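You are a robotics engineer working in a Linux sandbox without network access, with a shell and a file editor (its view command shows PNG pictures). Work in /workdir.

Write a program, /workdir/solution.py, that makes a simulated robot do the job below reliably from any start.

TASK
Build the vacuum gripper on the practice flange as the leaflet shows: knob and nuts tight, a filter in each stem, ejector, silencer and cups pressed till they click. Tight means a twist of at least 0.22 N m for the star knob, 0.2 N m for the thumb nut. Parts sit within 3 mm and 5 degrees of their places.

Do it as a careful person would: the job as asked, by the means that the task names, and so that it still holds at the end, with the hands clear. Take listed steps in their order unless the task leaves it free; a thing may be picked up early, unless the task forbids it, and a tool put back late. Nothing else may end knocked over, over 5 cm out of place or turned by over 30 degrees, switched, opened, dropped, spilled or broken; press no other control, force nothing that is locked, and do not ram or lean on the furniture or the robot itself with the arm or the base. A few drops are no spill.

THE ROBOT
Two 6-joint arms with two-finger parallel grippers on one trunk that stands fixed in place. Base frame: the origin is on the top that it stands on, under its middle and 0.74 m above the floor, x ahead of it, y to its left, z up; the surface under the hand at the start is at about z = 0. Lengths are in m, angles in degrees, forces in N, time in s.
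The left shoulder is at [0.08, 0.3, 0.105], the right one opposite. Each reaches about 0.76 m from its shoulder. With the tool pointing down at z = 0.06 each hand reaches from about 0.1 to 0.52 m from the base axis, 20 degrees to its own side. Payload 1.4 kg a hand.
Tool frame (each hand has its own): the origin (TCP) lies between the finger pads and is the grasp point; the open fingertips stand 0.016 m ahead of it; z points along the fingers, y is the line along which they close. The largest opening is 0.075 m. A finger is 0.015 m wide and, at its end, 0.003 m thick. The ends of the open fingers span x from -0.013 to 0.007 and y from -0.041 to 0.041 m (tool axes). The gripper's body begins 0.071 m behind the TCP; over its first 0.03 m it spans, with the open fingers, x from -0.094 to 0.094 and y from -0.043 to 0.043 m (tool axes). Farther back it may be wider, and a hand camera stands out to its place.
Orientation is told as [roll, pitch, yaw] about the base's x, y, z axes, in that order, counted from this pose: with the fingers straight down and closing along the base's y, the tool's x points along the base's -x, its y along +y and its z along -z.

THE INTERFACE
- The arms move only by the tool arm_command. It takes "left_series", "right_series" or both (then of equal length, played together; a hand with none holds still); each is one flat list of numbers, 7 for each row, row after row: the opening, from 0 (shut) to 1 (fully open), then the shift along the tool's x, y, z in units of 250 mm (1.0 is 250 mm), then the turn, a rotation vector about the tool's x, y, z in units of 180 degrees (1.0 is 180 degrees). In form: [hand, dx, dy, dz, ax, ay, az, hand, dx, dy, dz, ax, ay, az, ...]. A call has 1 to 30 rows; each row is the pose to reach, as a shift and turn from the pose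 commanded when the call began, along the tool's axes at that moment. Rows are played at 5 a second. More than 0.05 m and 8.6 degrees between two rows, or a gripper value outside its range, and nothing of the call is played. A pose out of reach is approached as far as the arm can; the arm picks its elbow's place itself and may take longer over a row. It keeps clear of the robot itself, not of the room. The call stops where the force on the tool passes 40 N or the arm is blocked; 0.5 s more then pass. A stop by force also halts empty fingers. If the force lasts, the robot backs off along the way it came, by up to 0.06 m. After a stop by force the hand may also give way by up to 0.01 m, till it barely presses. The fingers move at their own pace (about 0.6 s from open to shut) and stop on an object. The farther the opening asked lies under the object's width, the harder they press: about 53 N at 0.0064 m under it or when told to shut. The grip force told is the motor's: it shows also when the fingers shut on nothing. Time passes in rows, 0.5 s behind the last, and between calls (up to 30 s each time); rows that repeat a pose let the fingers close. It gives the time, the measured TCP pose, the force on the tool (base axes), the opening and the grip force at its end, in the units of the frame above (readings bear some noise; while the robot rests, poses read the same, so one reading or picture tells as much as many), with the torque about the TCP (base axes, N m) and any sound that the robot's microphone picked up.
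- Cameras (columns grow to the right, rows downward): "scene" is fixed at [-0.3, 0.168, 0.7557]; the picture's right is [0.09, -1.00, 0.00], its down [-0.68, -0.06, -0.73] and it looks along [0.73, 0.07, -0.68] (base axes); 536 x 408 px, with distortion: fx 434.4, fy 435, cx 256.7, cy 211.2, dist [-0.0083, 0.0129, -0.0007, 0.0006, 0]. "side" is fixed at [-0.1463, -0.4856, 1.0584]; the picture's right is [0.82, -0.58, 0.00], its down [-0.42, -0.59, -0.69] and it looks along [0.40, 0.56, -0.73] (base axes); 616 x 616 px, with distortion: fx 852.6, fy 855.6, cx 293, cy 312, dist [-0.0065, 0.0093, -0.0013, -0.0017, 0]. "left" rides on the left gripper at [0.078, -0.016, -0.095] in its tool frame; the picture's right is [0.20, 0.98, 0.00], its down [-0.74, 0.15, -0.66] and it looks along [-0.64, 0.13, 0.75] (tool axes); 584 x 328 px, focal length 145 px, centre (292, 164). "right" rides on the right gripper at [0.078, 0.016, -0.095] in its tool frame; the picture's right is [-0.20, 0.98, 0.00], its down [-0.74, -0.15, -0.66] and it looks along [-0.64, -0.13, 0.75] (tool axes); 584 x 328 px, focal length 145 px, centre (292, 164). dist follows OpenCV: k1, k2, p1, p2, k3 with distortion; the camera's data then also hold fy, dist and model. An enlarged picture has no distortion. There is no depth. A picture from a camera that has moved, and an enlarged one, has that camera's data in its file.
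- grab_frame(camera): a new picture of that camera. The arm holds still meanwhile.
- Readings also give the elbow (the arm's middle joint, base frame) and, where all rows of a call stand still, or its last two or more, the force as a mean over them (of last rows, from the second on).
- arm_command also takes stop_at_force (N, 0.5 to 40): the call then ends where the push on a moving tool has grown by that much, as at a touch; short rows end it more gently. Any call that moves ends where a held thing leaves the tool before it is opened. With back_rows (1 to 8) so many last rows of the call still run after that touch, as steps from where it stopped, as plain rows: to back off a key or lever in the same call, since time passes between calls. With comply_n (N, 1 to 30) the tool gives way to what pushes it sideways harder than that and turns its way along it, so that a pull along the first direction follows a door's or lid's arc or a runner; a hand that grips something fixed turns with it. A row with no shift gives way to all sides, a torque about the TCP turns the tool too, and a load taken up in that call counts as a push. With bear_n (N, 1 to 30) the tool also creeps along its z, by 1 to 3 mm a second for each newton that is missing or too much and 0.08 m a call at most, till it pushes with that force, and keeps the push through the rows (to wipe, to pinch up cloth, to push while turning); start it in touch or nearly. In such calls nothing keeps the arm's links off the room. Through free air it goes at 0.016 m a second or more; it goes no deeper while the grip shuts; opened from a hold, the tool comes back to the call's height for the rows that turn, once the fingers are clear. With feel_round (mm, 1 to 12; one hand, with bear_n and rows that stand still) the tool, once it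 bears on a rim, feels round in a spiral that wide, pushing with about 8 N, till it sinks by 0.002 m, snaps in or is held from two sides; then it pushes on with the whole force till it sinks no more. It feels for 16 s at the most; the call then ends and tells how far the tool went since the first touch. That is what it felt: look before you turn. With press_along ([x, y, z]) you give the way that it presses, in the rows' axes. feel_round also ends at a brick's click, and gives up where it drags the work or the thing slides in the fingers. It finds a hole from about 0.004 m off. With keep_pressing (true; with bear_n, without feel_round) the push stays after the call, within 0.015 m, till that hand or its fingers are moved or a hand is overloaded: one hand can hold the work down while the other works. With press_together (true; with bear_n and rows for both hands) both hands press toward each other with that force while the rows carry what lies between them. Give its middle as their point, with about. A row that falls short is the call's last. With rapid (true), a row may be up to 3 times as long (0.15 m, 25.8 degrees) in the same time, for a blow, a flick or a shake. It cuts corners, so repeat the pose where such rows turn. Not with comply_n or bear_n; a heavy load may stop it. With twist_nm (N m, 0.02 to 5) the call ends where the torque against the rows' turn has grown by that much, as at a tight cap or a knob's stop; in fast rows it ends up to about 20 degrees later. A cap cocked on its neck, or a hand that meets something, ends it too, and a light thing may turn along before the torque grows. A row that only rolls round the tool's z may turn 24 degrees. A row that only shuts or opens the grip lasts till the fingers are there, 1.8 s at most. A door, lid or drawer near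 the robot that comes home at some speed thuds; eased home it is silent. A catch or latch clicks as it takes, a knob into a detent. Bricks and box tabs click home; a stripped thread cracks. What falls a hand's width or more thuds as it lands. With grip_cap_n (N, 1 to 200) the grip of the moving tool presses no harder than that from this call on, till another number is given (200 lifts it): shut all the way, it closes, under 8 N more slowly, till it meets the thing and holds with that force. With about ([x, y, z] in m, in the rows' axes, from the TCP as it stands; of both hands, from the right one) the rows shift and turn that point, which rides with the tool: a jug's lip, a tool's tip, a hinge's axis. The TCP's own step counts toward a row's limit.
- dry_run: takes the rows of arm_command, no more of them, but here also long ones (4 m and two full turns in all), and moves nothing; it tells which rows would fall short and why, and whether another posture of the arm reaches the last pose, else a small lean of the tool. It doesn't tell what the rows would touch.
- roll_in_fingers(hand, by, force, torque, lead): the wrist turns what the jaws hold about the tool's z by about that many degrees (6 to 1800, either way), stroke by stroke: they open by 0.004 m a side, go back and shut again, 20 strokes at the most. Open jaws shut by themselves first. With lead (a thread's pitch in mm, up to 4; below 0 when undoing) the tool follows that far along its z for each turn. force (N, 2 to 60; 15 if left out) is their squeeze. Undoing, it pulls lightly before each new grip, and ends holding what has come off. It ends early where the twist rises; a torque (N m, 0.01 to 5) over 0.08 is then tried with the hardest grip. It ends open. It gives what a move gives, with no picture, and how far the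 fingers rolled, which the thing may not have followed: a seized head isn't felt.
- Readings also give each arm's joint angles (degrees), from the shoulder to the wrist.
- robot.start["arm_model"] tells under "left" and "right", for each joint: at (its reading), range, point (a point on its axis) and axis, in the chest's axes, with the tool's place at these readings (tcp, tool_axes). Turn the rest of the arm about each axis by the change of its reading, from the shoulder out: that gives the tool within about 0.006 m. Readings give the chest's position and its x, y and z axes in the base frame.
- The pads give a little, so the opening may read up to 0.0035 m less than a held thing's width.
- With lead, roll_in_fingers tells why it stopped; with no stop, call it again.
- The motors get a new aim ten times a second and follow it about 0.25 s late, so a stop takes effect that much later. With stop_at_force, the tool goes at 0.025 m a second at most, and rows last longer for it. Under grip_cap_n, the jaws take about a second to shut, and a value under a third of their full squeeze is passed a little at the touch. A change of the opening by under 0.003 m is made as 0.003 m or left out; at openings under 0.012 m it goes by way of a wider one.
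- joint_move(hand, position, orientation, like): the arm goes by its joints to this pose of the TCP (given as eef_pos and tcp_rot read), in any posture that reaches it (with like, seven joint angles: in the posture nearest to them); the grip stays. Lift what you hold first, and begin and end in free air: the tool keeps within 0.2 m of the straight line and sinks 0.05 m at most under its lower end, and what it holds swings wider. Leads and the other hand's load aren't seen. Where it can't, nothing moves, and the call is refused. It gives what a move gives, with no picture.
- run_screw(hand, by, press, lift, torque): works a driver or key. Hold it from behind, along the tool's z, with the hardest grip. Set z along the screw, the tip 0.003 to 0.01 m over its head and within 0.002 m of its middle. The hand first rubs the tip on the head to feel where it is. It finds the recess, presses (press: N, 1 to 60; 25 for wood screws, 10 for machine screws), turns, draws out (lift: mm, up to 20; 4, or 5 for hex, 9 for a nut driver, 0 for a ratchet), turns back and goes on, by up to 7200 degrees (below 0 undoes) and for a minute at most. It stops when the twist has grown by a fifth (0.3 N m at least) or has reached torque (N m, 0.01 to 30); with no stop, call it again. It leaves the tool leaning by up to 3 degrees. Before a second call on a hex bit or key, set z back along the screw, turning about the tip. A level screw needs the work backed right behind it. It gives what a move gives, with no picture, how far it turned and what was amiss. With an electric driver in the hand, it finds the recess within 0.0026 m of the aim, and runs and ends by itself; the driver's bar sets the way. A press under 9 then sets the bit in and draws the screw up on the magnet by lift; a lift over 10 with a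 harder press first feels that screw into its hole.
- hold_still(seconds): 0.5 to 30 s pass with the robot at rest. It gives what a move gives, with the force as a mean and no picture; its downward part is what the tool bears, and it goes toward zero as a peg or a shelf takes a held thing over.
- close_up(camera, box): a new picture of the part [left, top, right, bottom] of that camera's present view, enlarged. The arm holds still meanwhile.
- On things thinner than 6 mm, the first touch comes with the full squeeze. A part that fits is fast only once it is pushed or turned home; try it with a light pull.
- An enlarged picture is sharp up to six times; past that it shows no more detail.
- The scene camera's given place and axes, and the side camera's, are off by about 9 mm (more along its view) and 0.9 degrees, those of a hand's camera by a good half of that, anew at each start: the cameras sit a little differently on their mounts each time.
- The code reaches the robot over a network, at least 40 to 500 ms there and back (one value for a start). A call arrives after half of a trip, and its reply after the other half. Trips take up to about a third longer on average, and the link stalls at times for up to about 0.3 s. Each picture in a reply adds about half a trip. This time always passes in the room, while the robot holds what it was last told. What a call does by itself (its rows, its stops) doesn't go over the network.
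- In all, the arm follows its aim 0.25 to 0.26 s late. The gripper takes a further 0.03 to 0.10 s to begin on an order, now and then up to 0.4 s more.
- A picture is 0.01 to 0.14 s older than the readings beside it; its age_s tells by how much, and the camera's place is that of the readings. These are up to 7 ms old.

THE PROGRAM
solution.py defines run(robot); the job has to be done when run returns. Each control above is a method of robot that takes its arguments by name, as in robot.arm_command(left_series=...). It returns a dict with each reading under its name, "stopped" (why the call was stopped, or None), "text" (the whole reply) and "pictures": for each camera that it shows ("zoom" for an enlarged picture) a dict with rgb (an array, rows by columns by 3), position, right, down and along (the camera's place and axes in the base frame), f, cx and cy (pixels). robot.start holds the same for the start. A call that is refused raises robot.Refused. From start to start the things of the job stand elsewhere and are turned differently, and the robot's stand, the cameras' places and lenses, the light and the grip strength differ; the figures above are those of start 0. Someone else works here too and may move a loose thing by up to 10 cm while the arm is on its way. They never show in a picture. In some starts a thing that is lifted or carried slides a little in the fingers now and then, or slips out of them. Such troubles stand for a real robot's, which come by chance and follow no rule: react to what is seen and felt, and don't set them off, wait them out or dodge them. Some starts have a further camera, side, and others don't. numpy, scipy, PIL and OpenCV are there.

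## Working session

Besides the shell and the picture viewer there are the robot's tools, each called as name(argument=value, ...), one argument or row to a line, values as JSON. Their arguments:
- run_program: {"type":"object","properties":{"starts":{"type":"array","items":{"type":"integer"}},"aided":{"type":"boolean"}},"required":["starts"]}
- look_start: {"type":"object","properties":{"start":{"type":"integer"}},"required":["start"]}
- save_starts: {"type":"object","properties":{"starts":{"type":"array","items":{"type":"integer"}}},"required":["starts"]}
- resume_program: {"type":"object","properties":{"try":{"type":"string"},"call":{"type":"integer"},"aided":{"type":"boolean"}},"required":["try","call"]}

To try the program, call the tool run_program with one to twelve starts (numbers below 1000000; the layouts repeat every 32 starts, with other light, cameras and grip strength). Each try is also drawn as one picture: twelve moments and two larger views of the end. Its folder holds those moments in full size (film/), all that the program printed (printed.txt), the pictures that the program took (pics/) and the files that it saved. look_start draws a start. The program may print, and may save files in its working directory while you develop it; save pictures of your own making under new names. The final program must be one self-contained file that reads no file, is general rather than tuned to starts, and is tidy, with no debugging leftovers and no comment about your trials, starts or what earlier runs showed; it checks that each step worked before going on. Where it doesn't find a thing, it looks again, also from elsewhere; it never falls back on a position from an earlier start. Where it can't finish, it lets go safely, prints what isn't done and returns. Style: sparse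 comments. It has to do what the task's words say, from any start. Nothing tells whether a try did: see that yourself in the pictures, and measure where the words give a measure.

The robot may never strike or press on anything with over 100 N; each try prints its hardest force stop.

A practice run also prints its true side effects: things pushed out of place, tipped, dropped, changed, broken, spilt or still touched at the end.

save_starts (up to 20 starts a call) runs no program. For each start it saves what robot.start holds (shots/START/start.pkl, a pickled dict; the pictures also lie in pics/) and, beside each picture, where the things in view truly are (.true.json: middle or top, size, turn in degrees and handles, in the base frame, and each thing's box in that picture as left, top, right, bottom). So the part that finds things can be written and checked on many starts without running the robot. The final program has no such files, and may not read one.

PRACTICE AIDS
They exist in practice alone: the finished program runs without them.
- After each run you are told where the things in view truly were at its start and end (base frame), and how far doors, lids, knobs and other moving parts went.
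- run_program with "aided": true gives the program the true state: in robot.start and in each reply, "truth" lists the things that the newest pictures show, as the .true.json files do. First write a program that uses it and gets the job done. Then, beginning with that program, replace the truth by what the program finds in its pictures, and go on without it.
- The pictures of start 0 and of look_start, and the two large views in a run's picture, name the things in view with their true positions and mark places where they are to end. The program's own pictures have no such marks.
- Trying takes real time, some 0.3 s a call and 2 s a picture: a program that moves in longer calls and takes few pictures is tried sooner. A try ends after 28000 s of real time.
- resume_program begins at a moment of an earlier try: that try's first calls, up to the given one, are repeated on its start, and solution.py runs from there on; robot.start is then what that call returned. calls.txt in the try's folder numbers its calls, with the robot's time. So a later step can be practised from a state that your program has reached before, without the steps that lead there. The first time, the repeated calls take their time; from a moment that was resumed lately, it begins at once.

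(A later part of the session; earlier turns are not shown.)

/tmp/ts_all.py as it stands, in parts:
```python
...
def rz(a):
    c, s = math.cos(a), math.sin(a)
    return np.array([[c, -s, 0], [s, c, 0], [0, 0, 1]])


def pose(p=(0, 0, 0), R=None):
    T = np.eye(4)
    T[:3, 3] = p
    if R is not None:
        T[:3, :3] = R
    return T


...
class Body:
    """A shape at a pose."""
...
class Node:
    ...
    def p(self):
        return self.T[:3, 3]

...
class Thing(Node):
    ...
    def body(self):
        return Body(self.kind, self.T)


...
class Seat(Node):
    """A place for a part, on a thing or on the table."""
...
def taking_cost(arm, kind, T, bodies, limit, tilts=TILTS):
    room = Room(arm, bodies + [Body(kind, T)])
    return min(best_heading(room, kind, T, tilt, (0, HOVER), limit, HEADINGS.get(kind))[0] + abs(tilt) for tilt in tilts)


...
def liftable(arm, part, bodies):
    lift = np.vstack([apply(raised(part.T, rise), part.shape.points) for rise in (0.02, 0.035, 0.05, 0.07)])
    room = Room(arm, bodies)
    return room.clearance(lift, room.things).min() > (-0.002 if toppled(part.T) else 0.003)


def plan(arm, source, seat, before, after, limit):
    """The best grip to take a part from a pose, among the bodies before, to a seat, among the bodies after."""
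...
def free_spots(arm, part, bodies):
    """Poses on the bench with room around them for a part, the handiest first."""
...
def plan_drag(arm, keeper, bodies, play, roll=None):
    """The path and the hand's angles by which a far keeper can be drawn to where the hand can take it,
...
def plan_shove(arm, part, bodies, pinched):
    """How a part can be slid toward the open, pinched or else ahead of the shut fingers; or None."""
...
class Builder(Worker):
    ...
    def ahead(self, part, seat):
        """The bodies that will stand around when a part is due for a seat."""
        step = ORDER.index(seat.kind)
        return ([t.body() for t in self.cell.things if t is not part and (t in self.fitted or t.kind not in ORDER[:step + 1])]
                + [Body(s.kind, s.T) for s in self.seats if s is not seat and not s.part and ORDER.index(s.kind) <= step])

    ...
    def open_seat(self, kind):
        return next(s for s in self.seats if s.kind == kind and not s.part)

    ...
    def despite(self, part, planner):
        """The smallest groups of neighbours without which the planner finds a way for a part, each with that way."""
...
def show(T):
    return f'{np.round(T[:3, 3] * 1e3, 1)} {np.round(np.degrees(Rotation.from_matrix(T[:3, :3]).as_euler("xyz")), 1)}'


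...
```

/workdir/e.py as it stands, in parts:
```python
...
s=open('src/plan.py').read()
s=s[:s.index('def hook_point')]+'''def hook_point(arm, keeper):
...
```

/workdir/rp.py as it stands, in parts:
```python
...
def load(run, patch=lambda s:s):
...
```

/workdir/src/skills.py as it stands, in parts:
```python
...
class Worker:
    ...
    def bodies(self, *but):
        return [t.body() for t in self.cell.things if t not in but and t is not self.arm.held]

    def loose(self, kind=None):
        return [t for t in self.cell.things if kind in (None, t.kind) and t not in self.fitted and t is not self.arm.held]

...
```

View /workdir/v/a.png

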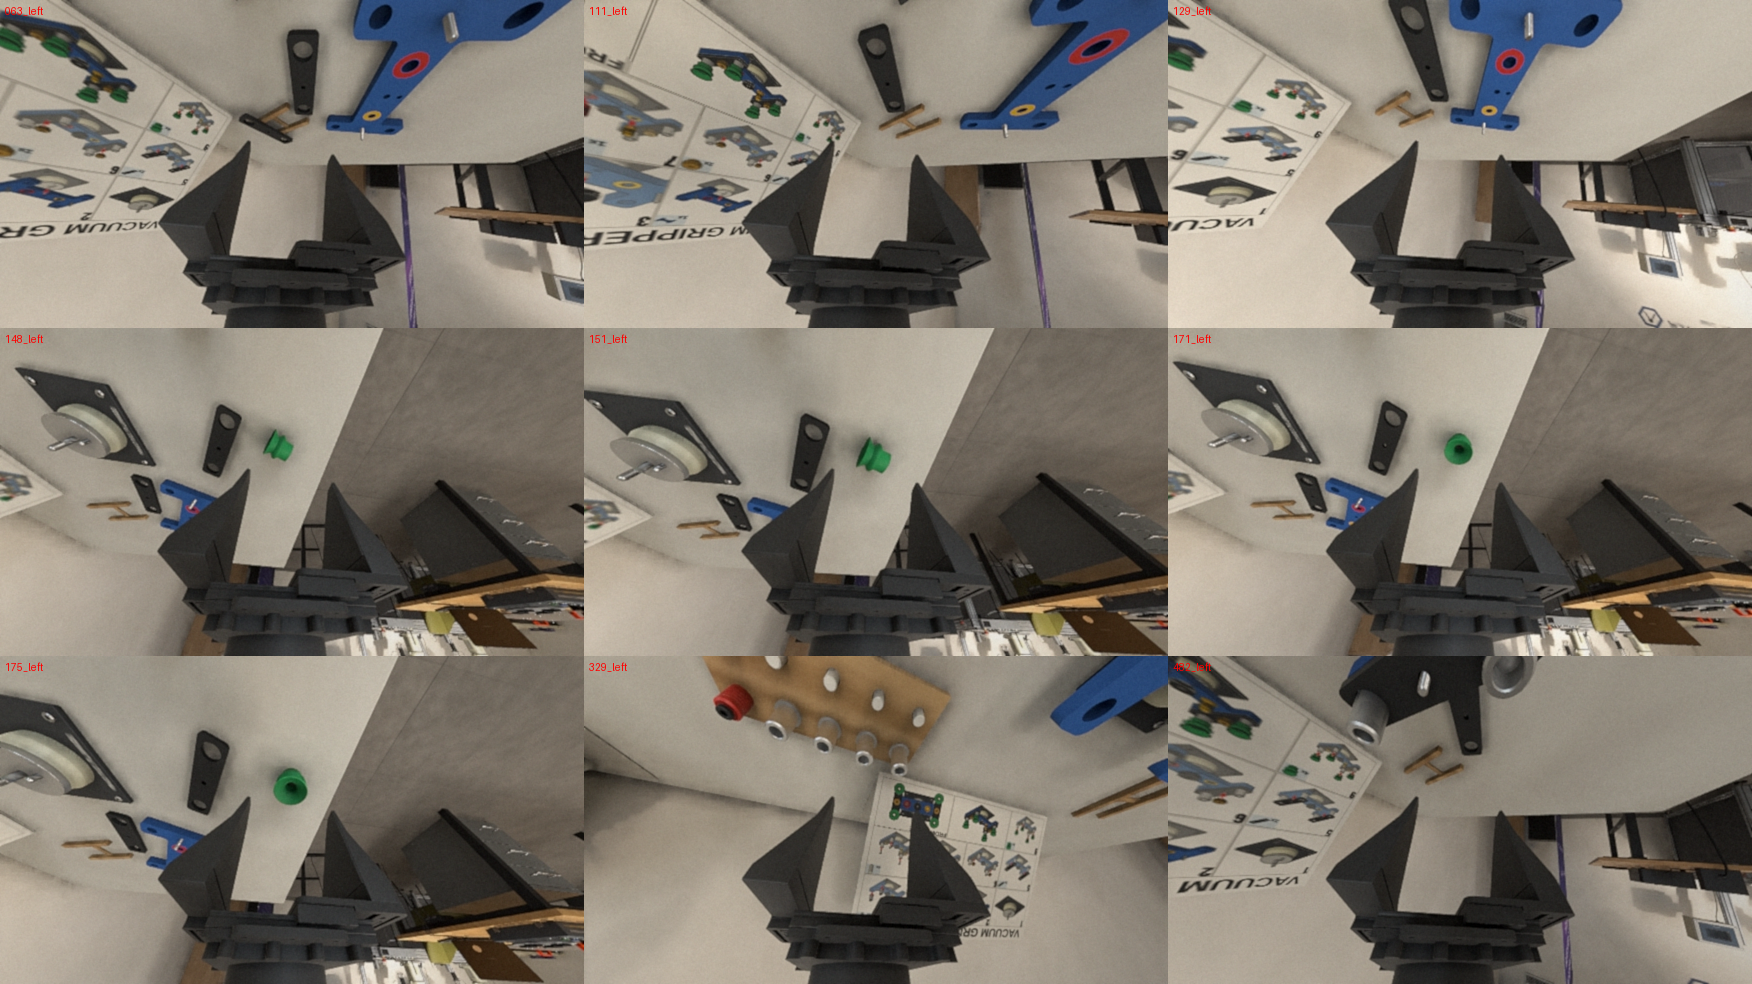

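```bash
cd /workdir && cat ts.py | head -30; ls runs/075_start1016/ck_* | head -30 | tr '\n' ' '; cat > k1.py <<'E'
import sys
sys.argv=['ts.py','075_start1016','none']; exec(open('/workdir/ts.py').read())
b=g['restore']('075_start1016',38)
ks=b.loose('keeper'); print([show(k.T) for k in ks])
ks.sort(key=lambda t:t.p[0])
ks[0].local=pose([0.35,0.43,0],rz(math.radians(115)))
k=ks[1]
seat=b.open_seat('keeper')
for dx,dy,yaw in [(0,0,120),(0.004,0,120),(-0.004,0,120),(0,0,116),(0,0,124),(0.002,-0.002,122)]:
    k.local=pose([0.613+dx,0.404+dy,0],rz(math.radians(yaw)))
    then=b.ahead(k,seat); now=b.bodies(k)
    far=[s for s in b.seats if s.kind=='keeper']
    then2=b.ahead(k,far[1])
    print(dx,dy,yaw,'then',[round(plan(b.arm,k.T,seat,then,then,l).cost,2) for l in (0.65,0.95)],'second',[round(plan(b.arm,k.T,far[1],then2,then2,l).cost,2) for l in (0.65,0.95)],
      'take now',[round(taking_cost(b.arm,'keeper',k.T,now,l),2) for l in (0.6,0.85,0.95)], 'lift',liftable(b.arm,k.body(),now),liftable(b.arm,k.body(),then),
      'drag',[bool(plan_drag(b.arm,k,now,p)) for p in (18,0)], 'drag w/o frame',[bool(plan_drag(b.arm,k,b.bodies(k,*b.loose('frame')),p)) for p in (18,0)],flush=True)
E
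OMP_NUM_THREADS=1 timeout 500 python3 k1.py
```

```text
"""Offline test of the stray finder on logged drops: ts.py run [checkpoints]"""
import sys, os, re, pickle, time, types, cv2, numpy as np
src=''.join(open(f'/workdir/src/{n}.py').read() for n in 'kin shapes vision world room arm find plan skills job dbg'.split())
m=types.ModuleType('solution'); sys.modules['solution']=m; g=m.__dict__; open('/tmp/ts_all.py','w').write(src); exec(compile(src,'/tmp/ts_all.py','exec'),g)
run=sys.argv[1]; d=f'/workdir/runs/{run}'; L={n:(nm,a,r) for n,nm,a,r in pickle.load(open(d+'/log.pkl','rb'))}
os.makedirs('/tmp/ts',exist_ok=True); os.chdir('/tmp/ts'); g['SPY']=types.SimpleNamespace(n=0,clock=0); g['NOTES']=sys.stdout; g['KEEP']=False
def pic(n): p=list(L[n][2]['pictures'].values())[0]; return dict(p,rgb=cv2.imdecode(p['rgb'],1))
globals().update({k:g[k] for k in g if not k.startswith('__') and k not in('run','main','m')})
ims=[]
for mm in re.finditer(r'\[(\d+) \d+\] DROPPED (\w+)',open(d+'/notes.txt').read()):
    n,kind=int(mm[1]),mm[2]
    if len(sys.argv)>2 and str(n) not in sys.argv[2:] and kind not in sys.argv[2:]: continue
    b=g['restore'](run,n); cell=b.cell; cams={c.name:c for c in [b.arm.camera]+cell.fixed}
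    print('=====',n,kind,[(np.round(np.array(t['centre'])*1e3).tolist(),t.get('tilt')) for t in L[n+1][2]['truth'] if t['name'].endswith(kind)])
    views=[cell.view(cams[L[k][1]['camera']],pic(k)) for k in range(n+1,n+5) if L[k][0]!='arm_command']
    for v in views: cell.match(v); v.T=v.camera.T
    for v in views[1:]:
        print('      --',v.camera.name)
        for q in stray_patches(cell,v,kind):
            if True:
                cell.snap=lambda *a:v; f=identify(cell,v.camera,kind,q)
                if f is None or f.support[0]<0.6 or f.count[0]<45: continue
                q=f.bodies[0].middle()
                im=v.rgb[:,:,::-1].copy(); uv=f.samples()[0]
                for u,ok in zip(uv,getattr(f,'found',[0]*len(uv))): cv2.circle(im,tuple(int(x) for x in u*16),10,(0,255,255) if ok else (255,0,255),-1,cv2.LINE_AA,4)
                c=np.clip(v.project(q),0,[v.w,v.h]).astype(int); im=np.pad(im,((100,100),(100,100),(0,0)))[c[1]:c[1]+200,c[0]:c[0]+200].copy()
                cv2.putText(im,f'{n} {kind[:4]} {v.camera.name} {f.support[0]:.2f}/{f.count[0]}',(2,12),0,0.4,(0,0,255),1); cv2.putText(im,'%.0f %.0f %.0f L%.0f'%(*q*1e3,np.degrees(lean_of(f.bodies[0].T))),(2,195),0,0.45,(255,0,0),1); ims.append(im)
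while len(ims)%8: ims.append(0*ims[0])
if ims: cv2.imwrite('/workdir/v/m.png',np.vstack([np.hstack(ims[i:i+8]) for i in range(0,len(ims),8)]))
runs/075_start1016/ck_1038.pkl runs/075_start1016/ck_237.pkl runs/075_start1016/ck_331.pkl runs/075_start1016/ck_371.pkl runs/075_start1016/ck_38.pkl runs/075_start1016/ck_394.pkl runs/075_start1016/ck_420.pkl runs/075_start1016/ck_447.pkl runs/075_start1016/ck_473.pkl runs/075_start1016/ck_501.pkl runs/075_start1016/ck_621.pkl runs/075_start1016/ck_713.pkl runs/075_start1016/ck_743.pkl runs/075_start1016/ck_773.pkl runs/075_start1016/ck_798.pkl runs/075_start1016/ck_823.pkl runs/075_start1016/ck_888.pkl runs/075_start1016/ck_914.pkl runs/075_start1016/ck_945.pkl runs/075_start1016/ck_989.pkl ['[779.4 364.   11.1] [ -0.   -0.5 151.3]', '[716.3 399.   11.4] [ -0.   -0.4 151.3]']
0 0 120 then [inf, inf] second [inf, inf] take now [np.float64(inf), np.float64(inf), np.float64(inf)] lift True False drag [False, False] drag w/o frame [True, True]
0.004 0 120 then [inf, inf] second [inf, inf] take now [np.float64(inf), np.float64(inf), np.float64(inf)] lift True False drag [False, False] drag w/o frame [True, True]
-0.004 0 120 then [inf, inf] second [inf, inf] take now [np.float64(inf), np.float64(inf), np.float64(inf)] lift True False drag [False, False] drag w/o frame [True, True]
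0 0 116 then [inf, inf] second [inf, inf] take now [np.float64(inf), np.float64(inf), np.float64(inf)] lift True False drag [False, False] drag w/o frame [True, True]
0 0 124 then [inf, inf] second [inf, inf] take now [np.float64(inf), np.float64(inf), np.float64(inf)] lift True False drag [False, False] drag w/o frame [True, True]
0.002 -0.002 122 then [inf, inf] second [inf, inf] take now [np.float64(inf), np.float64(inf), np.float64(inf)] lift True False drag [False, False] drag w/o frame [True, True]
```

```bash
cd /workdir && python3 - <<'E'
import json,numpy as np
for n,pts in (('175_left',[(212,95),(200,148),(290,135)]),('148_left',[(227,92),(213,140)])):
    c=json.load(open(f'runs/074_start1016/pics/{n}.json'))
    for u,v in pts:
        d=np.array(c['along'])+(u-c['cx'])/c['f']*np.array(c['right'])+(v-c['cy'])/c['f']*np.array(c['down'])
        p=np.array(c['position']); print(n,np.round(p+d*(0.004-p[2])/d[2],3))
E
cat > k1.py <<'E'
import sys
sys.argv=['ts.py','075_start1016','none']; exec(open('/workdir/ts.py').read())
b=g['restore']('075_start1016',38)
ks=b.loose('keeper'); ks.sort(key=lambda t:t.p[0]); k=ks[1]; fr=b.loose('frame')[0]
k.local=pose([0.613,0.404,0],rz(math.radians(120)))
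fs=b.open_seat('frame')
for at in [(0.37,0.43,110),(0.40,0.44,110),(0.46,0.44,134)]:
    ks[0].local=pose([*at[:2],0],rz(math.radians(at[2])))
    for group,way in b.despite(k,lambda bodies: plan_drag(b.arm,k,bodies,18)):
        res=[Body('keeper', pose(tip, way.end[:3, :3] @ rz(turn))) for tip in way.tips for turn in (0, 1.5)]
        now=b.bodies(fr)
        sp=free_spots(b.main,fr,now+[Body(s.kind,s.T) for s in b.seats]+res)
        print(at,[t.kind for t in group],show(way.end),len(sp),[np.round(T[:2,3],2).tolist() for T in sp[:8]])
        then=b.ahead(fr,fs)
        for T in sp[:30]:
            c=plan(b.main,T,fs,then,then,0.6).cost
            print('  ',show(T),c,c<9 and plan(b.arm,fr.T,Seat('frame',T),now,now,0.85).cost)
    print('shove',[bool(plan_shove(b.arm,k.body(),b.bodies(k),p)) for p in (True,False)])
    fitted=[x for x in b.bodies(k,fr)]+[Body('frame',fs.T)]
    print('frame on: drag',[bool(plan_drag(b.arm,k,fitted,p)) for p in (18,0)],'shove',[bool(plan_shove(b.arm,k.body(),fitted,p)) for p in (True,False)],flush=True)
E
OMP_NUM_THREADS=1 timeout 500 python3 k1.py
```

```text
175_left [0.31  0.402 0.004]
175_left [0.396 0.439 0.004]
175_left [0.266 0.502 0.004]
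148_left [0.307 0.399 0.004]
148_left [0.397 0.439 0.004]
(0.37, 0.43, 110) ['frame'] [564.5 411.4   0. ] [ 0.   0.  75.1] 0 []
shove [False, False]
frame on: drag [False, False] shove [False, False]
(0.4, 0.44, 110) ['frame'] [564.5 411.4   0. ] [ 0.   0.  75.1] 0 []
shove [False, False]
frame on: drag [False, False] shove [False, False]
(0.46, 0.44, 134) ['frame'] [557.8 405.3   0. ] [ 0.   0.  82.5] 11 [[0.4, 0.55], [0.34, 0.49], [0.38, 0.53], [0.32, 0.47], [0.36, 0.51], [0.34, 0.49], [0.42, 0.53], [0.32, 0.47]]
   [400.4 549.7   0. ] [   0.     0.  -143.7] 0.24328479392667773 0.1839927531331755
   [336.5 486.4   0. ] [   0.    0. -121.] 0.29564467148650764 0.23635263069300538
   [379.1 528.6   0. ] [   0.     0.  -144.4] 0.24328479392667773 0.1839927531331755
   [315.2 465.3   0. ] [   0.     0.  -122.1] 0.29564467148650764 0.23635263069300538
   [357.8 507.5   0. ] [   0.     0.  -145.1] 0.24328479392667773 0.1839927531331755
   [336.5 486.4   0. ] [   0.    0. -146.] 0.24328479392667773 0.1839927531331755
   [421.5 528.4   0. ] [   0.     0.  -147.7] 0.24328479392667773 0.1839927531331755
   [315.2 465.3   0. ] [   0.     0.  -147.1] 0.24328479392667773 0.1839927531331755
   [357.6 465.1   0. ] [   0.    0. -126.] 0.29564467148650764 0.23635263069300538
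   [336.3 443.9   0. ] [   0.     0.  -127.5] 0.29564467148650764 0.23635263069300538
   [272.3 380.6  -0. ] [  0.    0.  175.8] 0.2956446714865076 0.9115857299798702
shove [False, False]
frame on: drag [False, False] shove [False, False]
```

```bash
cd /workdir && cat sim.py && sed -n 1,115p src/room.py
```

```text
"""Offline stand-in for the robot: sliced rendering, ideal contacts. python3 sim.py [mock] [slip] starts..."""
import sys, os, pickle, time, types, math, numpy as np, cv2
os.environ.setdefault('OMP_NUM_THREADS','1'); cv2.setNumThreads(1)
FILES=('kin','shapes','vision','world','room','arm','find','plan','skills','job','dbg')+tuple(os.environ.get('X','').split())
src=''.join(open(f'/workdir/src/{n}.py').read() for n in FILES)
allf=f'/tmp/all_{os.getpid()}.py'; open(allf,'w').write(src)
g={'__name__':'sol'}; exec(compile(src,allf,'exec'),g)
globals().update({k:v for k,v in g.items() if k not in('run','main','__name__','load','draw','note')})
lay=pickle.load(open('/workdir/lay.pkl','rb')); found=pickle.load(open('/workdir/found.pkl','rb'))
COL={'dark':(48,48,50),'blue':(40,90,175),'green':(25,125,70),'yellow':(190,145,30),'wood':(170,120,70),'red':(190,30,30),'any':(135,130,125),
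     'white':(240,238,236),'light':(190,188,170),'hole':(12,12,16),None:(50,50,52)}
TABLE=(196,195,188)
def slices(shape,kind):
    out=[]
    for s in shape.solids:
        zs=np.linspace(s.z0,s.z1,2+int((s.z1-s.z0)/(0.0004 if s.z1-s.z0<0.06 and not isinstance(s,Slab) else 0.001)))
        for z in zs:
            a=np.linspace(0,2*np.pi,28,endpoint=False)
            if isinstance(s,Round): r=np.interp(z,s.z,s.r); P=np.c_[s.x+r*np.cos(a),s.y+r*np.sin(a),z+0*a]
            elif isinstance(s,Slab):
                a=a+0.01; P=np.c_[s.centre[0]+np.sign(np.cos(a))*(s.half[0]-s.corner)+s.corner*np.cos(a),s.centre[1]+np.sign(np.sin(a))*(s.half[1]-s.corner)+s.corner*np.sin(a),z+0*a]
            else:
                x0,x1,y0,y1=(np.interp(z,s.z,q) for q in s.sides); P=np.repeat([[x0,y0,z],[x1,y0,z],[x1,y1,z],[x0,y1,z]],7,0)
            c=np.array(COL[s.cue] if s.cue or kind not in('stem','silencer','ejector') else COL['any'])*(1.0 if z==zs[-1] else 0.8)
            out.append((P,c,z))
    for k,(cue,P,_,_) in enumerate(shape.marks):
        if cue=='any' and kind!='keeper': continue
        top=max(P[0,2],0.04 if kind=='stem' else 0)
        P=P[np.linspace(0,len(P)-1,28).astype(int)]; out.append((P,np.array((150,150,145) if cue=='any' else COL[cue]),top+1e-5*(k+1)))
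    return np.array([o[0] for o in out]),np.array([o[1] for o in out]),np.array([o[2] for o in out])
SL={k:slices(v,k) for k,v in SHAPES.items() if k not in('wall','leaflet','plinth')}
class Obj:
    def __init__(s,kind,T): s.kind,s.T,s.seat,s.h,s.tight,s.click,s.shape=kind,T,None,0,0,False,SHAPES[kind]
    p=property(lambda s:s.T[:3,3])
class Refused(Exception): pass
class Hand: pass
def Tz(c,yaw,z): return pose([c[0],c[1],z],rz(math.radians(yaw)))
class Sim:
    Refused=Refused
    def __init__(s,n,mock,flags=()):
        s.rng=rng=np.random.default_rng(n); s.mock=mock; s.flags=flags; n%=32; s.t=0; s.events=[]; s.pics=0; s.worst={}
        L=lay[n]; st=s.st=pickle.load(open(f'/workdir/shots/{n}/start.pkl','rb')); s.objs=[]
        F=pose(L['flange'][:3,3]*[1,1,0],rz(yaw_of(L['flange']))); s.flange=Obj('flange',F); s.objs.append(s.flange)
        for t in L['things']:
            k={'gripper frame':'frame','keeper plate':'keeper','star knob':'knob','suction cup':'cup'}.get(t['name'])
            if k: s.objs.append(Obj(k,Tz(t['centre'],t['yaw'],0.012 if k=='keeper' else 0)))
        rid=[t for t in L['things'] if t['name'] in('cup stem','filter')]; yaw=[t['yaw'] for t in rid if t['name']=='cup stem'][0]
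        c=np.mean([t['centre'] for t in rid],0); T=Tz(c,yaw,0)@pose([0.024,0,0]); s.tray=Obj('tray',T); s.objs.append(s.tray)
        for k,at in POCKETS: s.objs.append(Obj(k,T@pose(np.array(at)*MM)))
        nuts=[T[:3,3] for k,T in found.get(n,[]) if k=='nut'] or [apply(F,p) for p in ({5:[(0.18,-0.15,0),(0.3,-0.16,0)],20:[(0.24,-0.16,0),(0.36,-0.13,0)]}[n])]
        for p in nuts: s.objs.append(Obj('nut',pose(p*[1,1,0])))
        s.seats=[(k,F@pose(np.array([x,y,FLANGE_TOP+z])*MM)) for k,pl,z in STEPS for x,y in pl]
        s.leaflet=pickle.load(open('/workdir/leaf.pkl','rb'))[n]
        e=0 if mock else 1; s.hands={}
        for h in SIDE:
            H=s.hands[h]=Hand(); H.name=h; H.cmd=pose(st[h+'_eef_pos'],rpy_to_R(st[h+'_tcp_rot'])); H.q=inverse(h,H.cmd); H.width=0.0749; H.held=None; H.force=np.zeros(3); H.twist=0; H.hook=None
            H.tool=Tool(h,H.cmd,H.q); x=rng.normal(size=30)*e; x[24:]=0; H.tool.correct(H.tool.first_spread()@x*0.8); H.T=H.tool.T
            H.mount=inv(H.cmd)@View(st['pictures'][h]).T; H.true_mount=nudged(H.mount,e*rng.normal(size=6)*np.diag(spread(3,3,0.35,0.35)))
            H.sag=e*np.radians([0,0.6,0.4,0.3,0,0]); H.cmd=forward(h,H.q-H.sag)
        s.fixed={c:nudged(View(st['pictures'][c]).T,e*rng.normal(size=6)*np.diag(spread(5,5,0.5,0.5))) for c in('side','scene') if c in st['pictures']}
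        s.start=s.reply(); s.start['pictures']={c:s.picture(c) for c in st['pictures']}
    def event(s,*a):
        s.events.append(f'[{g["SPY"].n+1}] '+' '.join(map(str,a))); g['note']('SIM',*a)
    def picture(s,cam,box=None):
        p=s.st['pictures'][cam]; h,w=p['rgb'].shape[:2]; f,cx,cy=p['f'],p['cx'],p['cy']
        if box: k=min(w/(box[2]-box[0]),h/(box[3]-box[1])); f,cx,cy=f*k,(cx-box[0])*k,(cy-box[1])*k
        if cam in s.hands: H=s.hands[cam]; told,T=forward(cam,H.q)@H.mount,H.T@H.true_mount
        else: told,T=View(p).T if False else pose(p['position'],np.array([p['right'],p['down'],p['along']]).T),s.fixed[cam]
        out=dict(position=told[:3,3],right=told[:3,0],down=told[:3,1],along=told[:3,2],f=f,cx=cx,cy=cy)
        if s.mock: out['rgb']=np.full((h,w,3),190,np.uint8); return out
        im=np.empty((2*h,2*w,3),np.uint8); im[:]=TABLE; back=inv(T); polys=[]
        bodies=[(o.kind,o.T) for o in s.objs]
        for H in s.hands.values(): bodies+=[('finger+',H.T@pose([0,H.width/2,0])),('finger-',H.T@pose([0,-H.width/2,0])),('palm',H.T)]
        for kind,B in bodies:
            P,col,z=SL[kind]; C=apply(back@B,P); uv=(C[...,:2]/np.maximum(C[...,2:],1e-3)*f+[cx,cy])*2-0.5
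            ok=(C[...,2].min(1)>0.01)&(uv.max(1)>0).all(1)&(uv.min(1)<[2*w,2*h]).all(1)
            hz=B[2,3]+z*B[2,2]
            mid=uv.mean(1,keepdims=True); d=uv-mid; uv=mid+d*np.maximum(0,1-0.5/(np.linalg.norm(d,axis=2,keepdims=True)+1e-6))
            polys+=[(hz[i],np.clip(uv[i]*16,-5e5,5e5).round().astype(np.int32),col[i].tolist()) for i in np.flatnonzero(ok)]
        for H in s.hands.values():
            if H.name==cam: continue
            for b in np.vstack(link_balls(H.name,H.q)):
                C=apply(back,b[:3])
                if C[2]>0.1: a=np.linspace(0,6.28,16)[:,None]; polys.append((b[2],np.clip((((C[:2]+0.85*b[3]*np.hstack([np.cos(a),np.sin(a)]))/C[2]*f+[cx,cy])*2-0.5)*16,-5e5,5e5).astype(np.int32),(70,70,72)))
        polys.sort(key=lambda p:p[0])
        for _,uv,c in polys: cv2.fillConvexPoly(im,uv,c,8,4)
        im=cv2.GaussianBlur(cv2.resize(im,(w,h),interpolation=cv2.INTER_AREA).astype(np.float32),(0,0),0.7)+s.rng.normal(0,2,(h,w,1)).astype(np.float32)
        out['rgb']=im.clip(0,255).astype(np.uint8); return out
    def joint_move(s,hand,**k): H=s.hands[hand]; H.cmd=forward(hand,H.q); return s.reply()
    def grab_frame(s,camera): s.t+=0.4; s.pics+=1; return dict(pictures={camera:s.picture(camera)},text='',stopped=None)
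    def close_up(s,camera,box): s.t+=0.4; s.pics+=1; return dict(pictures={'zoom':s.picture(camera,box)},text='',stopped=None)
    def reply(s,**k):
        r=dict(stopped=None,text='',clock=round(s.t,1),pictures={})
        for h,H in s.hands.items():
            T=forward(h,H.q); q=np.degrees(H.q); z=SIDE[h]
            r.update({h+'_eef_pos':T[:3,3].tolist(),h+'_tcp_rot':Rotation.from_matrix(T[:3,:3]@DOWN.T).as_euler('xyz',degrees=True).tolist(),
                      h+'_wrist_force':H.force.tolist(),h+'_wrist_torque':[0,0,H.twist+s.rng.normal()*0.05],h+'_gripper_width':H.width,h+'_gripper_force':0,
                      h+'_joint angles':[-z*q[0],q[1],0,q[2],q[3],90+z*q[4],z*q[5]]})
        r.update(k); return r
    def holes(s,o): return [(T,PARTS[k].entry,True) for k,T in s.seats if k==o.kind]+[(s.tray.T@pose(np.array(at)*MM),0.01,False) for k,at in POCKETS if k==o.kind]
    def support(s,o,T):
        for S,entry,final in s.holes(o):
            d=np.linalg.norm((T[:3,3]-S[:3,3])[:2])
            if o.seat is not None and np.allclose(S,o.seat):
                if T[2,3]>S[2,3]+entry+0.002: o.seat=None
                else: return S[2,3]+o.h
            if d<0.02 and T[2,3]>S[2,3]-0.015:
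                turn=abs(wrap(yaw_of(T)-yaw_of(S))); turn=min(turn,np.pi-turn) if o.kind=='keeper' else turn if o.kind=='frame' else 0
                if d<(0.004 if o.kind=='cup' else 0.0015) and turn<0.04 and lean_of(T)<0.1:
                    if T[2,3]<S[2,3]+entry: o.seat=S; o.h=PARTS[o.kind].rest if final else 0; o.final=final; return S[2,3]+o.h
                    return S[2,3]
                return S[2,3]+entry
        return min(-o.shape.bottom+(0.012 if o.kind=='keeper' and getattr(o,'rest',True) else 0),1)
    def place(s,H,q):
        H.q=q; H.tool.set_reading(forward(H.name,q),q); H.T=H.tool.T
    def row(s,H,cmd,grip,o_,last):
        qc=inverse(H.name,cmd)
        if qc is None or (qc<LOW-0.03).any() or (qc>HIGH+0.03).any(): s.event('out of reach',None if qc is None else np.degrees(qc).round()); return 'out of reach'
        H.cmd=cmd; fr=FRICTION; qc=qc+H.sag; before=H.T; qc=H.qf=qc if last else qc+0.3*np.clip(getattr(H,'qf',qc)-qc,-0.04,0.04)
        s.place(H,qc+np.clip(getattr(H,'free',H.q)-qc,-fr,fr)); H.free=H.q; H.force=np.zeros(3); o=H.held; stop=None; press=None
        if o:
            T=H.T@H.local; pen=s.support(o,T)-T[2,3]
            if o.seat is not None and o.final and o.kind in THREADS:
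                if o.h<PARTS[o.kind].rest-0.0005 and pen<-0.012: s.event('pulled on thread')
                d=-wrap(math.atan2(H.T[1,1],H.T[0,1])-math.atan2(before[1,1],before[0,1]))
                if o.h>0: o.h=max(0,o.h-d*THREADS[o.kind][0]/2/np.pi); H.twist=0.03
                elif d>0.01: o.tight=min(0.75,o.tight+d*0.8); H.twist=o.tight; stop='the torque grew' if o.tight>o_.get('twist_nm',9) else None
                elif d<-0.02: H.twist=0
            press=o
        else:
            pen=0; tip=apply(H.T,[0,0,0.013])
            for b in s.objs:
                if b.kind in SNAPS and b.seat is not None and H.width<2*b.shape.radius-0.008 and np.linalg.norm((tip-b.p)[:2])<0.008: pen=b.p[2]+b.shape.top-tip[2]; press=b
            tip=apply(H.T,HOOK); pen=max(pen,-tip[2]-0.001)
        if pen>0:
            H.force=np.array([0,0,pen*520]); q=inverse(H.name,raised(forward(H.name,H.q),pen*0.8)); T=H.T; s.place(H,q); H.T=raised(T,pen)
            if press and press.kind in SNAPS and press.seat is not None and press.final and not press.click and H.force[2]>14 and not (o and 'weak' in s.flags): press.click=True; s.heard='snap'
        if o:
            o.T=H.T@H.local
            if o.seat is not None: o.T=pose([*o.seat[:2,3],o.seat[2,3]+o.h if o.kind in THREADS and o.h<PARTS[o.kind].rest else o.T[2,3]],o.T[:3,:3])
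            if o.kind=='keeper' and o.T[2,3]>0.03: o.rest=False
            if 'slide' in s.flags and o.seat is None and s.rng.random()<0.004: H.local=nudged(H.local,np.r_[s.rng.normal()*0.002,0,0.002,0,s.rng.normal()*0.07,0]); s.event('(slide)',o.kind)
        want=grip*OPENING
        if o and want>PARTS[o.kind].width+0.001: s.drop(H)
        if not H.held:
            for b in s.objs:
                if b.kind in PARTS and want<PARTS[b.kind].width<=H.width+0.002:
                    tip=apply(H.T,[0,0,0.012]); L=apply(inv(H.T),[*b.p[:2],tip[2]])
                    if b.p[2]-0.004<min(apply(H.T,[[-0.0064,0,0.013],[0.0055,0,0.013]])[:,2])<b.p[2]+min(b.shape.top,0.04)-0.003 and abs(L[0])<0.012 and abs(L[1])<H.width/2 and not(b.kind in('frame','keeper','stem') and b.seat is not None and b.final and any(x.seat is not None and x.final and x.p[2]>b.p[2] and np.linalg.norm((x.p-b.p)[:2])<0.004 for x in s.objs)):
                        H.held=b; H.local=inv(H.T)@b.T; H.local[1,3]=0; want=PARTS[b.kind].width
                        if b.kind in('frame','keeper'): c=H.local[:3,1 if b.kind=='frame' else 0]; H.local[:3,:3]=rot(np.cross(c,[0,np.sign(c[1]),0]))@H.local[:3,:3]
                        break
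            H.width=want
        tip=apply(H.T,HOOK)
        if not H.held and H.width<0.003:
            if H.hook is None:
                for b in s.objs:
                    for k in(-1,1):
                        if b.kind=='keeper' and tip[2]<b.p[2]+0.004 and np.linalg.norm((apply(b.T,[0,k*0.05,0])-tip)[:2])<0.009: H.hook=(b,tip.copy())
            elif tip[2]>H.hook[0].p[2]+0.009: H.hook=None
            else:
                b,t0=H.hook; d=(b.p-tip)*[1,1,0]; far=np.linalg.norm(tip-t0)
                if np.linalg.norm(d)>0.06: b.T=pose(tip*[1,1,0]+0.06*unit(d)+UP*(b.p[2] if far<0.1 else 0),rz(math.atan2(d[1],d[0])+np.pi/2)); b.rest=b.p[2]>0.005
        s.watch(H,press)
        return stop
    def drop(s,H):
        o,H.held=H.held,None; z=s.support(o,o.T); H.twist=0
        if o.seat is not None: o.T=pose(o.seat[:3,3]+o.h*UP,o.seat[:3,:3] if o.kind in OBLONG else np.eye(3))
        else:
            if o.T[2,3]-z>0.006 or z>0.025: s.event('DROPPED',o.kind,show(o.T))
            o.T=pose([*o.p[:2],z],rz(yaw_of(o.T)))
    def watch(s,H,but):
        other=[x for x in s.hands.values() if x is not H][0]
        furn=[Body('plinth',pose(foot(h)*[1,1,0])) for h in SIDE]+[Body('leaflet',s.flange.T@s.leaflet@LEAFLET),Body('wall',s.flange.T@WALL)]
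        dummy=types.SimpleNamespace(hand=H.name); dummy.cell=types.SimpleNamespace(furniture=lambda:furn,arms=[types.SimpleNamespace(parked=True,balls=lambda:np.vstack([*link_balls(other.name,other.q),placed(other.T,body_balls(other.name))]))])
        objs=[o for o in s.objs if o is not H.held and o is not but and not(H.hook and o is H.hook[0]) and not(H.width<0.003 and o.kind=='keeper' and np.linalg.norm(o.p-H.T[:3,3])<0.075)]
        room=Room(dummy,objs); names=[o.kind for o in objs+furn for _ in o.shape.solids]; names+=['robot']*(len(room.sizes)-len(names))
        fin=FINGER_BALLS+[0,H.width/2,0,0]; fin=placed(H.T,np.vstack([fin,fin*[1,-1,1,1]])); body=np.vstack([placed(H.T,body_balls(H.name)),link_balls(H.name,H.q)[1]])
        groups=[('finger',fin),('body',body)]
        if H.held and H.held.seat is None and all(np.linalg.norm((H.held.p-S[:3,3])[:2])>0.008 for S,_,_ in s.holes(H.held)): P=apply(H.held.T,H.held.shape.points); groups.append(('load',np.c_[P,0*P[:,0]]))
        for what,B in groups:
            G=room.gaps(B).min(1); k=G.argmin()
            if G[k]<(0.004 if what=='body' else -0.0003):
                key=(what,names[k],int(s.t/15))
                if key not in s.worst: s.event('touch',what,names[k],'%.1f'%(G[k]*1e3),'held' if H.held else '',H.held and H.held.kind)
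                s.worst[key]=1
        if (body[:,2]-body[:,3]).min()<0.002 and ('table',int(s.t/15)) not in s.worst: s.worst['table',int(s.t/15)]=1; s.event('touch body table')
    def arm_command(s,left_series=None,right_series=None,**o):
        H=s.hands['left' if left_series else 'right']; rows=np.array(left_series or right_series).reshape(-1,7); c0=H.cmd; last=c0; k=3 if o.get('rapid') else 1; s.heard=None
        assert 1<=len(rows)<=30 and (rows[:,0]>=0).all() and (rows[:,0]<=1).all()
        Ts=[c0@pose(r[1:4]*0.25,rot(r[4:]*np.pi)) for r in rows]
        for T in Ts:
            d=gap(last,T); last=T
            if np.linalg.norm(d[:3])>0.05*k or np.linalg.norm(d[3:])>math.radians(8.6)*k: raise Refused(f'row too long {d}')
        s.t+=0.8; stop=None; w=H.width
        for r,T in zip(rows,Ts):
            s.t+=0.2; stop=s.row(H,T,r[0],o,T is Ts[-1])
            if stop: H.cmd=forward(H.name,H.q); break
        if abs(w-H.width)>0.002 and len(rows)<3: s.t+=0.5
        if 'move' in s.flags and not H.held and s.t>60:
            for b in s.objs:
                if b.kind in('cup','knob','nut','frame') and b.seat is None and not hasattr(b,'moved') and np.linalg.norm(b.p-H.T[:3,3])<0.09 and H.T[2,3]>0.05:
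                    b.moved=1; room=Room(types.SimpleNamespace(hand='left',cell=types.SimpleNamespace(furniture=lambda:[],arms=[])),[x for x in s.objs if x is not b])
                    for _ in range(30):
                        T=pose(b.p+np.r_[s.rng.uniform(-0.07,0.07,2),0],b.T[:3,:3])
                        if room.clearance(apply(T,b.shape.points)).min()>0.03 and apply(inv(s.flange.T),T[:3,3])[1]>-0.22: b.T=T; s.event('(moved)',b.kind); break
        return s.reply(stopped=stop,heard=s.heard)
    def result(s):
        bad=[k for k,S in s.seats if not any(o.kind==k and o.seat is not None and np.allclose(o.seat,S) and o.h<0.001 and (k not in THREADS or o.tight>0.25) and (k not in SNAPS or o.click) for o in s.objs)]
        return bad
def mock_vision(sim):
    def match(cell,view,suspect=None,play=None,things=None):
        out={}
        for t in things or cell.in_view(view,0.3):
            near=[o for o in sim.objs if o.kind==t.kind and np.linalg.norm(o.p-t.p)<0.015]
            out[t]=1.0*bool(near) if not things else 1.0
            if near:
                T=near[0].T; a=yaw_of(t.T)-yaw_of(T); a=round(a/np.pi)*np.pi if t.kind in OBLONG else a
                T=T@pose(R=rz(a)); t.local=T if t.parent is None else inv(t.parent.T)@T
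        return out
    def cands(cell,view,kind,most=4):
        return [o.T for o in sim.objs if o.kind==kind and all(np.linalg.norm(o.p-t.p)>0.015 for t in cell.all(kind)) and view.free(view.project(o.p))]
    g['Cell'].match=match; g['candidates']=cands; g['confirm']=lambda cell,camera,kind,T: cell.add(kind,T.copy(),None,spread(1))
if __name__=='__main__':
    flags=[a for a in sys.argv[1:] if not a.isdigit()]
    for n in [int(a) for a in sys.argv[1:] if a.isdigit()]:
        d=f'/tmp/s/{n}'; os.system(f'rm -rf {d}; mkdir -p {d}'); os.chdir(d); t0=time.time()
        g['KEEP']='keep' in flags; sim=Sim(n,'mock' in flags,flags)
        if sim.mock: mock_vision(sim)
        g['find_leaflet']=lambda view,flange:(0.9,sim.leaflet)
        print(f'--- {n}',flush=True); g['run'](sim)
        N=open('notes.txt').read()
        print(f'{n}: sim {sim.t:.0f}s pics {sim.pics} aside {N.count("set aside")} drags {N.count("] drag [")} troubles {N.count("TROUBLE")} BAD {sim.result()}',sim.events[:12],flush=True)


# ---------------------------------------------------------------- room for the arm

def balls(a, b, radius, n):
    return np.linspace([*a, radius], [*b, radius], n)


def placed(T, local):
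    return np.column_stack([apply(T, local[:, :3]), local[:, 3]])


def lowest(spheres):
    return (spheres[:, 2] - spheres[:, 3]).min()


def apart(a, b):
    return (np.linalg.norm(a[:, None, :3] - b[:, :3], axis=2) - a[:, 3:] - b[:, 3]).min()


def rims(spheres, eye, margin):
    """For each ball, points round its outline as seen from the eye."""
    sight = spheres[:, :3] - eye
    a = np.cross(sight, [0.1, 0.2, 1])
    b = np.cross(sight, a)
    turn = np.linspace(0, 2 * math.pi, 12, endpoint=False)[:, None, None]
    ring = np.cos(turn) * a / np.linalg.norm(a, axis=1)[:, None] + np.sin(turn) * b / np.linalg.norm(b, axis=1)[:, None]
    return np.moveaxis(spheres[:, :3] + ring * (spheres[:, 3:] + margin), 0, 1)


def finger_balls():
    z, x0, x1, y0, y1 = np.array(FINGER, float).T
    out = []
    for at in (11.5, 5, -2, -10, -18, -28, -38, -52):
        a, b, inner, outer = (np.interp(at, z, side) for side in (x0, x1, y0, y1))
        r = (outer - inner) / 2
        out.append(balls((a + r, inner + r, at), (b - r, inner + r, at), r, math.ceil((b - a) / (r + 5))))
    return np.vstack(out) * MM


FINGER_BALLS = finger_balls()
PALM_BALLS = np.vstack([balls((x, -32, -76), (x, 32, -76), 18, 4) for x in (-6, -31, -57, -82)]
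                       + [balls((-44, 0, -105), (-44, 0, -150), 34, 3), [(-85, 0, -102, 22)]]) * MM
MAST = np.vstack([balls((0, 0, 0.01), (0, 0, 0.06), 0.052, 3), balls((-0.01, 0, 0.11), (-0.16, 0, 0.54), 0.028, 16),
                  [(-0.15, 0, 0.6, 0.04), (-0.11, 0, 0.66, 0.11)]])
WRIST_MOTOR = np.array([-0.06, 0, 0.06])


def body_balls(hand):
    """The hand behind its fingers, and its camera, as balls (x, y, z, radius) in the tool frame."""
    camera = camera_place(hand)
    return np.vstack([PALM_BALLS, balls((-0.015, 0, -0.135), camera, 0.01, 7), [*camera, 0.019]])


def sole_balls(hand):
    """What meets the table first when the hand leans: the palm's corners, the fingers' heels and the camera."""
    corners = [(x, s * y, z, 0) for s in (-1, 1) for x, y, z in ((-94, 43, -71), (8, 43, -71), (-91, 23, -51))]
    return np.vstack([np.array(corners) * MM, [*camera_place(hand), 0.0145]])


def link_balls(hand, q):
    """Balls for the column and upper arm, and for the forearm and wrist."""
    base, shoulder, elbow, wrist, cross, _ = chain(hand, q)[0]
    crook = elbow + rz(q[0]) @ ry(q[1] + q[2]) @ [-0.06, 0, 0]
    motor = wrist + rz(q[0]) @ ry(q[1:4].sum()) @ WRIST_MOTOR
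    heel, aside = base * [1, 1, 0.3], np.array([0, 0.06, 0])
    return (np.vstack([balls(heel - aside, heel + aside, 0.048, 2), balls(heel, base, 0.048, 3), balls(shoulder, elbow, 0.038, 7)]),
            np.vstack([balls(elbow, crook, 0.052, 2), balls(crook, wrist, 0.036, 6), balls(wrist, cross, 0.044, 3), [[*motor, 0.05]]]))


SAFE_LOW = np.maximum(LOW, np.radians([-180, -180, 32, -180, -180, -180]))
LIFTS = np.radians([6, 12, 20, 30])
TUCKED = np.radians([[5, 85, 80, 0], [-22, 75, 85, 0]])


class Room:
    """What an arm has to keep clear of, as boxes with rounded edges. A strain is 0 with room to spare and 1 at a touch."""

    def __init__(self, arm, bodies):
        self.arm = arm
        solids = [(b.T, s) for b in list(bodies) + arm.cell.furniture() for s in b.shape.solids]
        spheres = np.vstack([MAST] + [a.balls() for a in arm.cell.arms if a.parked and a is not arm])
        self.centres = np.vstack([[apply(T, s.centre) for T, s in solids], spheres[:, :3]])
        self.axes = np.array([T[:3, :3] for T, _ in solids] + [np.eye(3)] * len(spheres))
        self.sizes = np.array([[*(s.half - s.corner), (s.z1 - s.z0) / 2, s.corner, 0] for _, s in solids]
                              + [[0, 0, 0, 0, r + 0.012] for r in spheres[:, 3]])
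        self.body, self.sole, self.things = body_balls(arm.hand), sole_balls(arm.hand), slice(len(solids))

    def gaps(self, spheres, among=slice(None)):
        """From each box (rows) to each ball (columns)."""
        sizes = self.sizes[among]
        d = np.abs((spheres[:, :3] - self.centres[among, None]) @ self.axes[among]) - sizes[:, None, :3]
        x, y, z = d[..., 0], d[..., 1], d[..., 2]
        flat = np.hypot(np.maximum(x, 0), np.maximum(y, 0)) + np.minimum(np.maximum(x, y), 0) - sizes[:, 3:4]
        return np.hypot(np.maximum(flat, 0), np.maximum(z, 0)) + np.minimum(np.maximum(flat, z), 0) - sizes[:, 4:] - spheres[:, 3]

    def clearance(self, points, among=slice(None)):
        return self.gaps(np.column_stack([points, np.zeros(len(points))]), among).min(0)

    def crowding(self, q, T, width, margins, load=None):
        """The strain of the arm and what it carries, given the margins wanted for the fingers and for the rest."""
        finger = FINGER_BALLS + [0, width / 2, 0, 0]
        tips = np.vstack([finger, finger * [1, -1, 1, 1]] + ([] if load is None else [load]))
        hand = placed(T, np.vstack([tips, self.body]))
        margin = np.where(np.arange(len(hand)) < len(tips), *margins)
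        upper, fore = link_balls(self.arm.hand, q)
        coarse = self.gaps(np.vstack([placed(T, np.array([[-0.02, 0, -0.05, 0.17]])), upper[-5:], fore]))
        gaps = self.gaps(hand, coarse[:, 0] < 0).min(0, initial=1.0)
        level = lowest(placed(T, self.sole) if load is None else hand) / margins[1]
        own = min(apart(hand[len(tips):], upper) - 0.017, apart(hand[:len(tips)], upper) - 0.012) / 0.022
        return 1 - min(1.0, (gaps / margin).min(), level, coarse[:, 1:].min() / 0.035, own)

    def strain(self, T, width, rises=(0.0,), limit=math.inf):
        """The strain of a working pose and of those above it, with the joints' limits and the errors of a stretched elbow."""
        worst = 0.0
```

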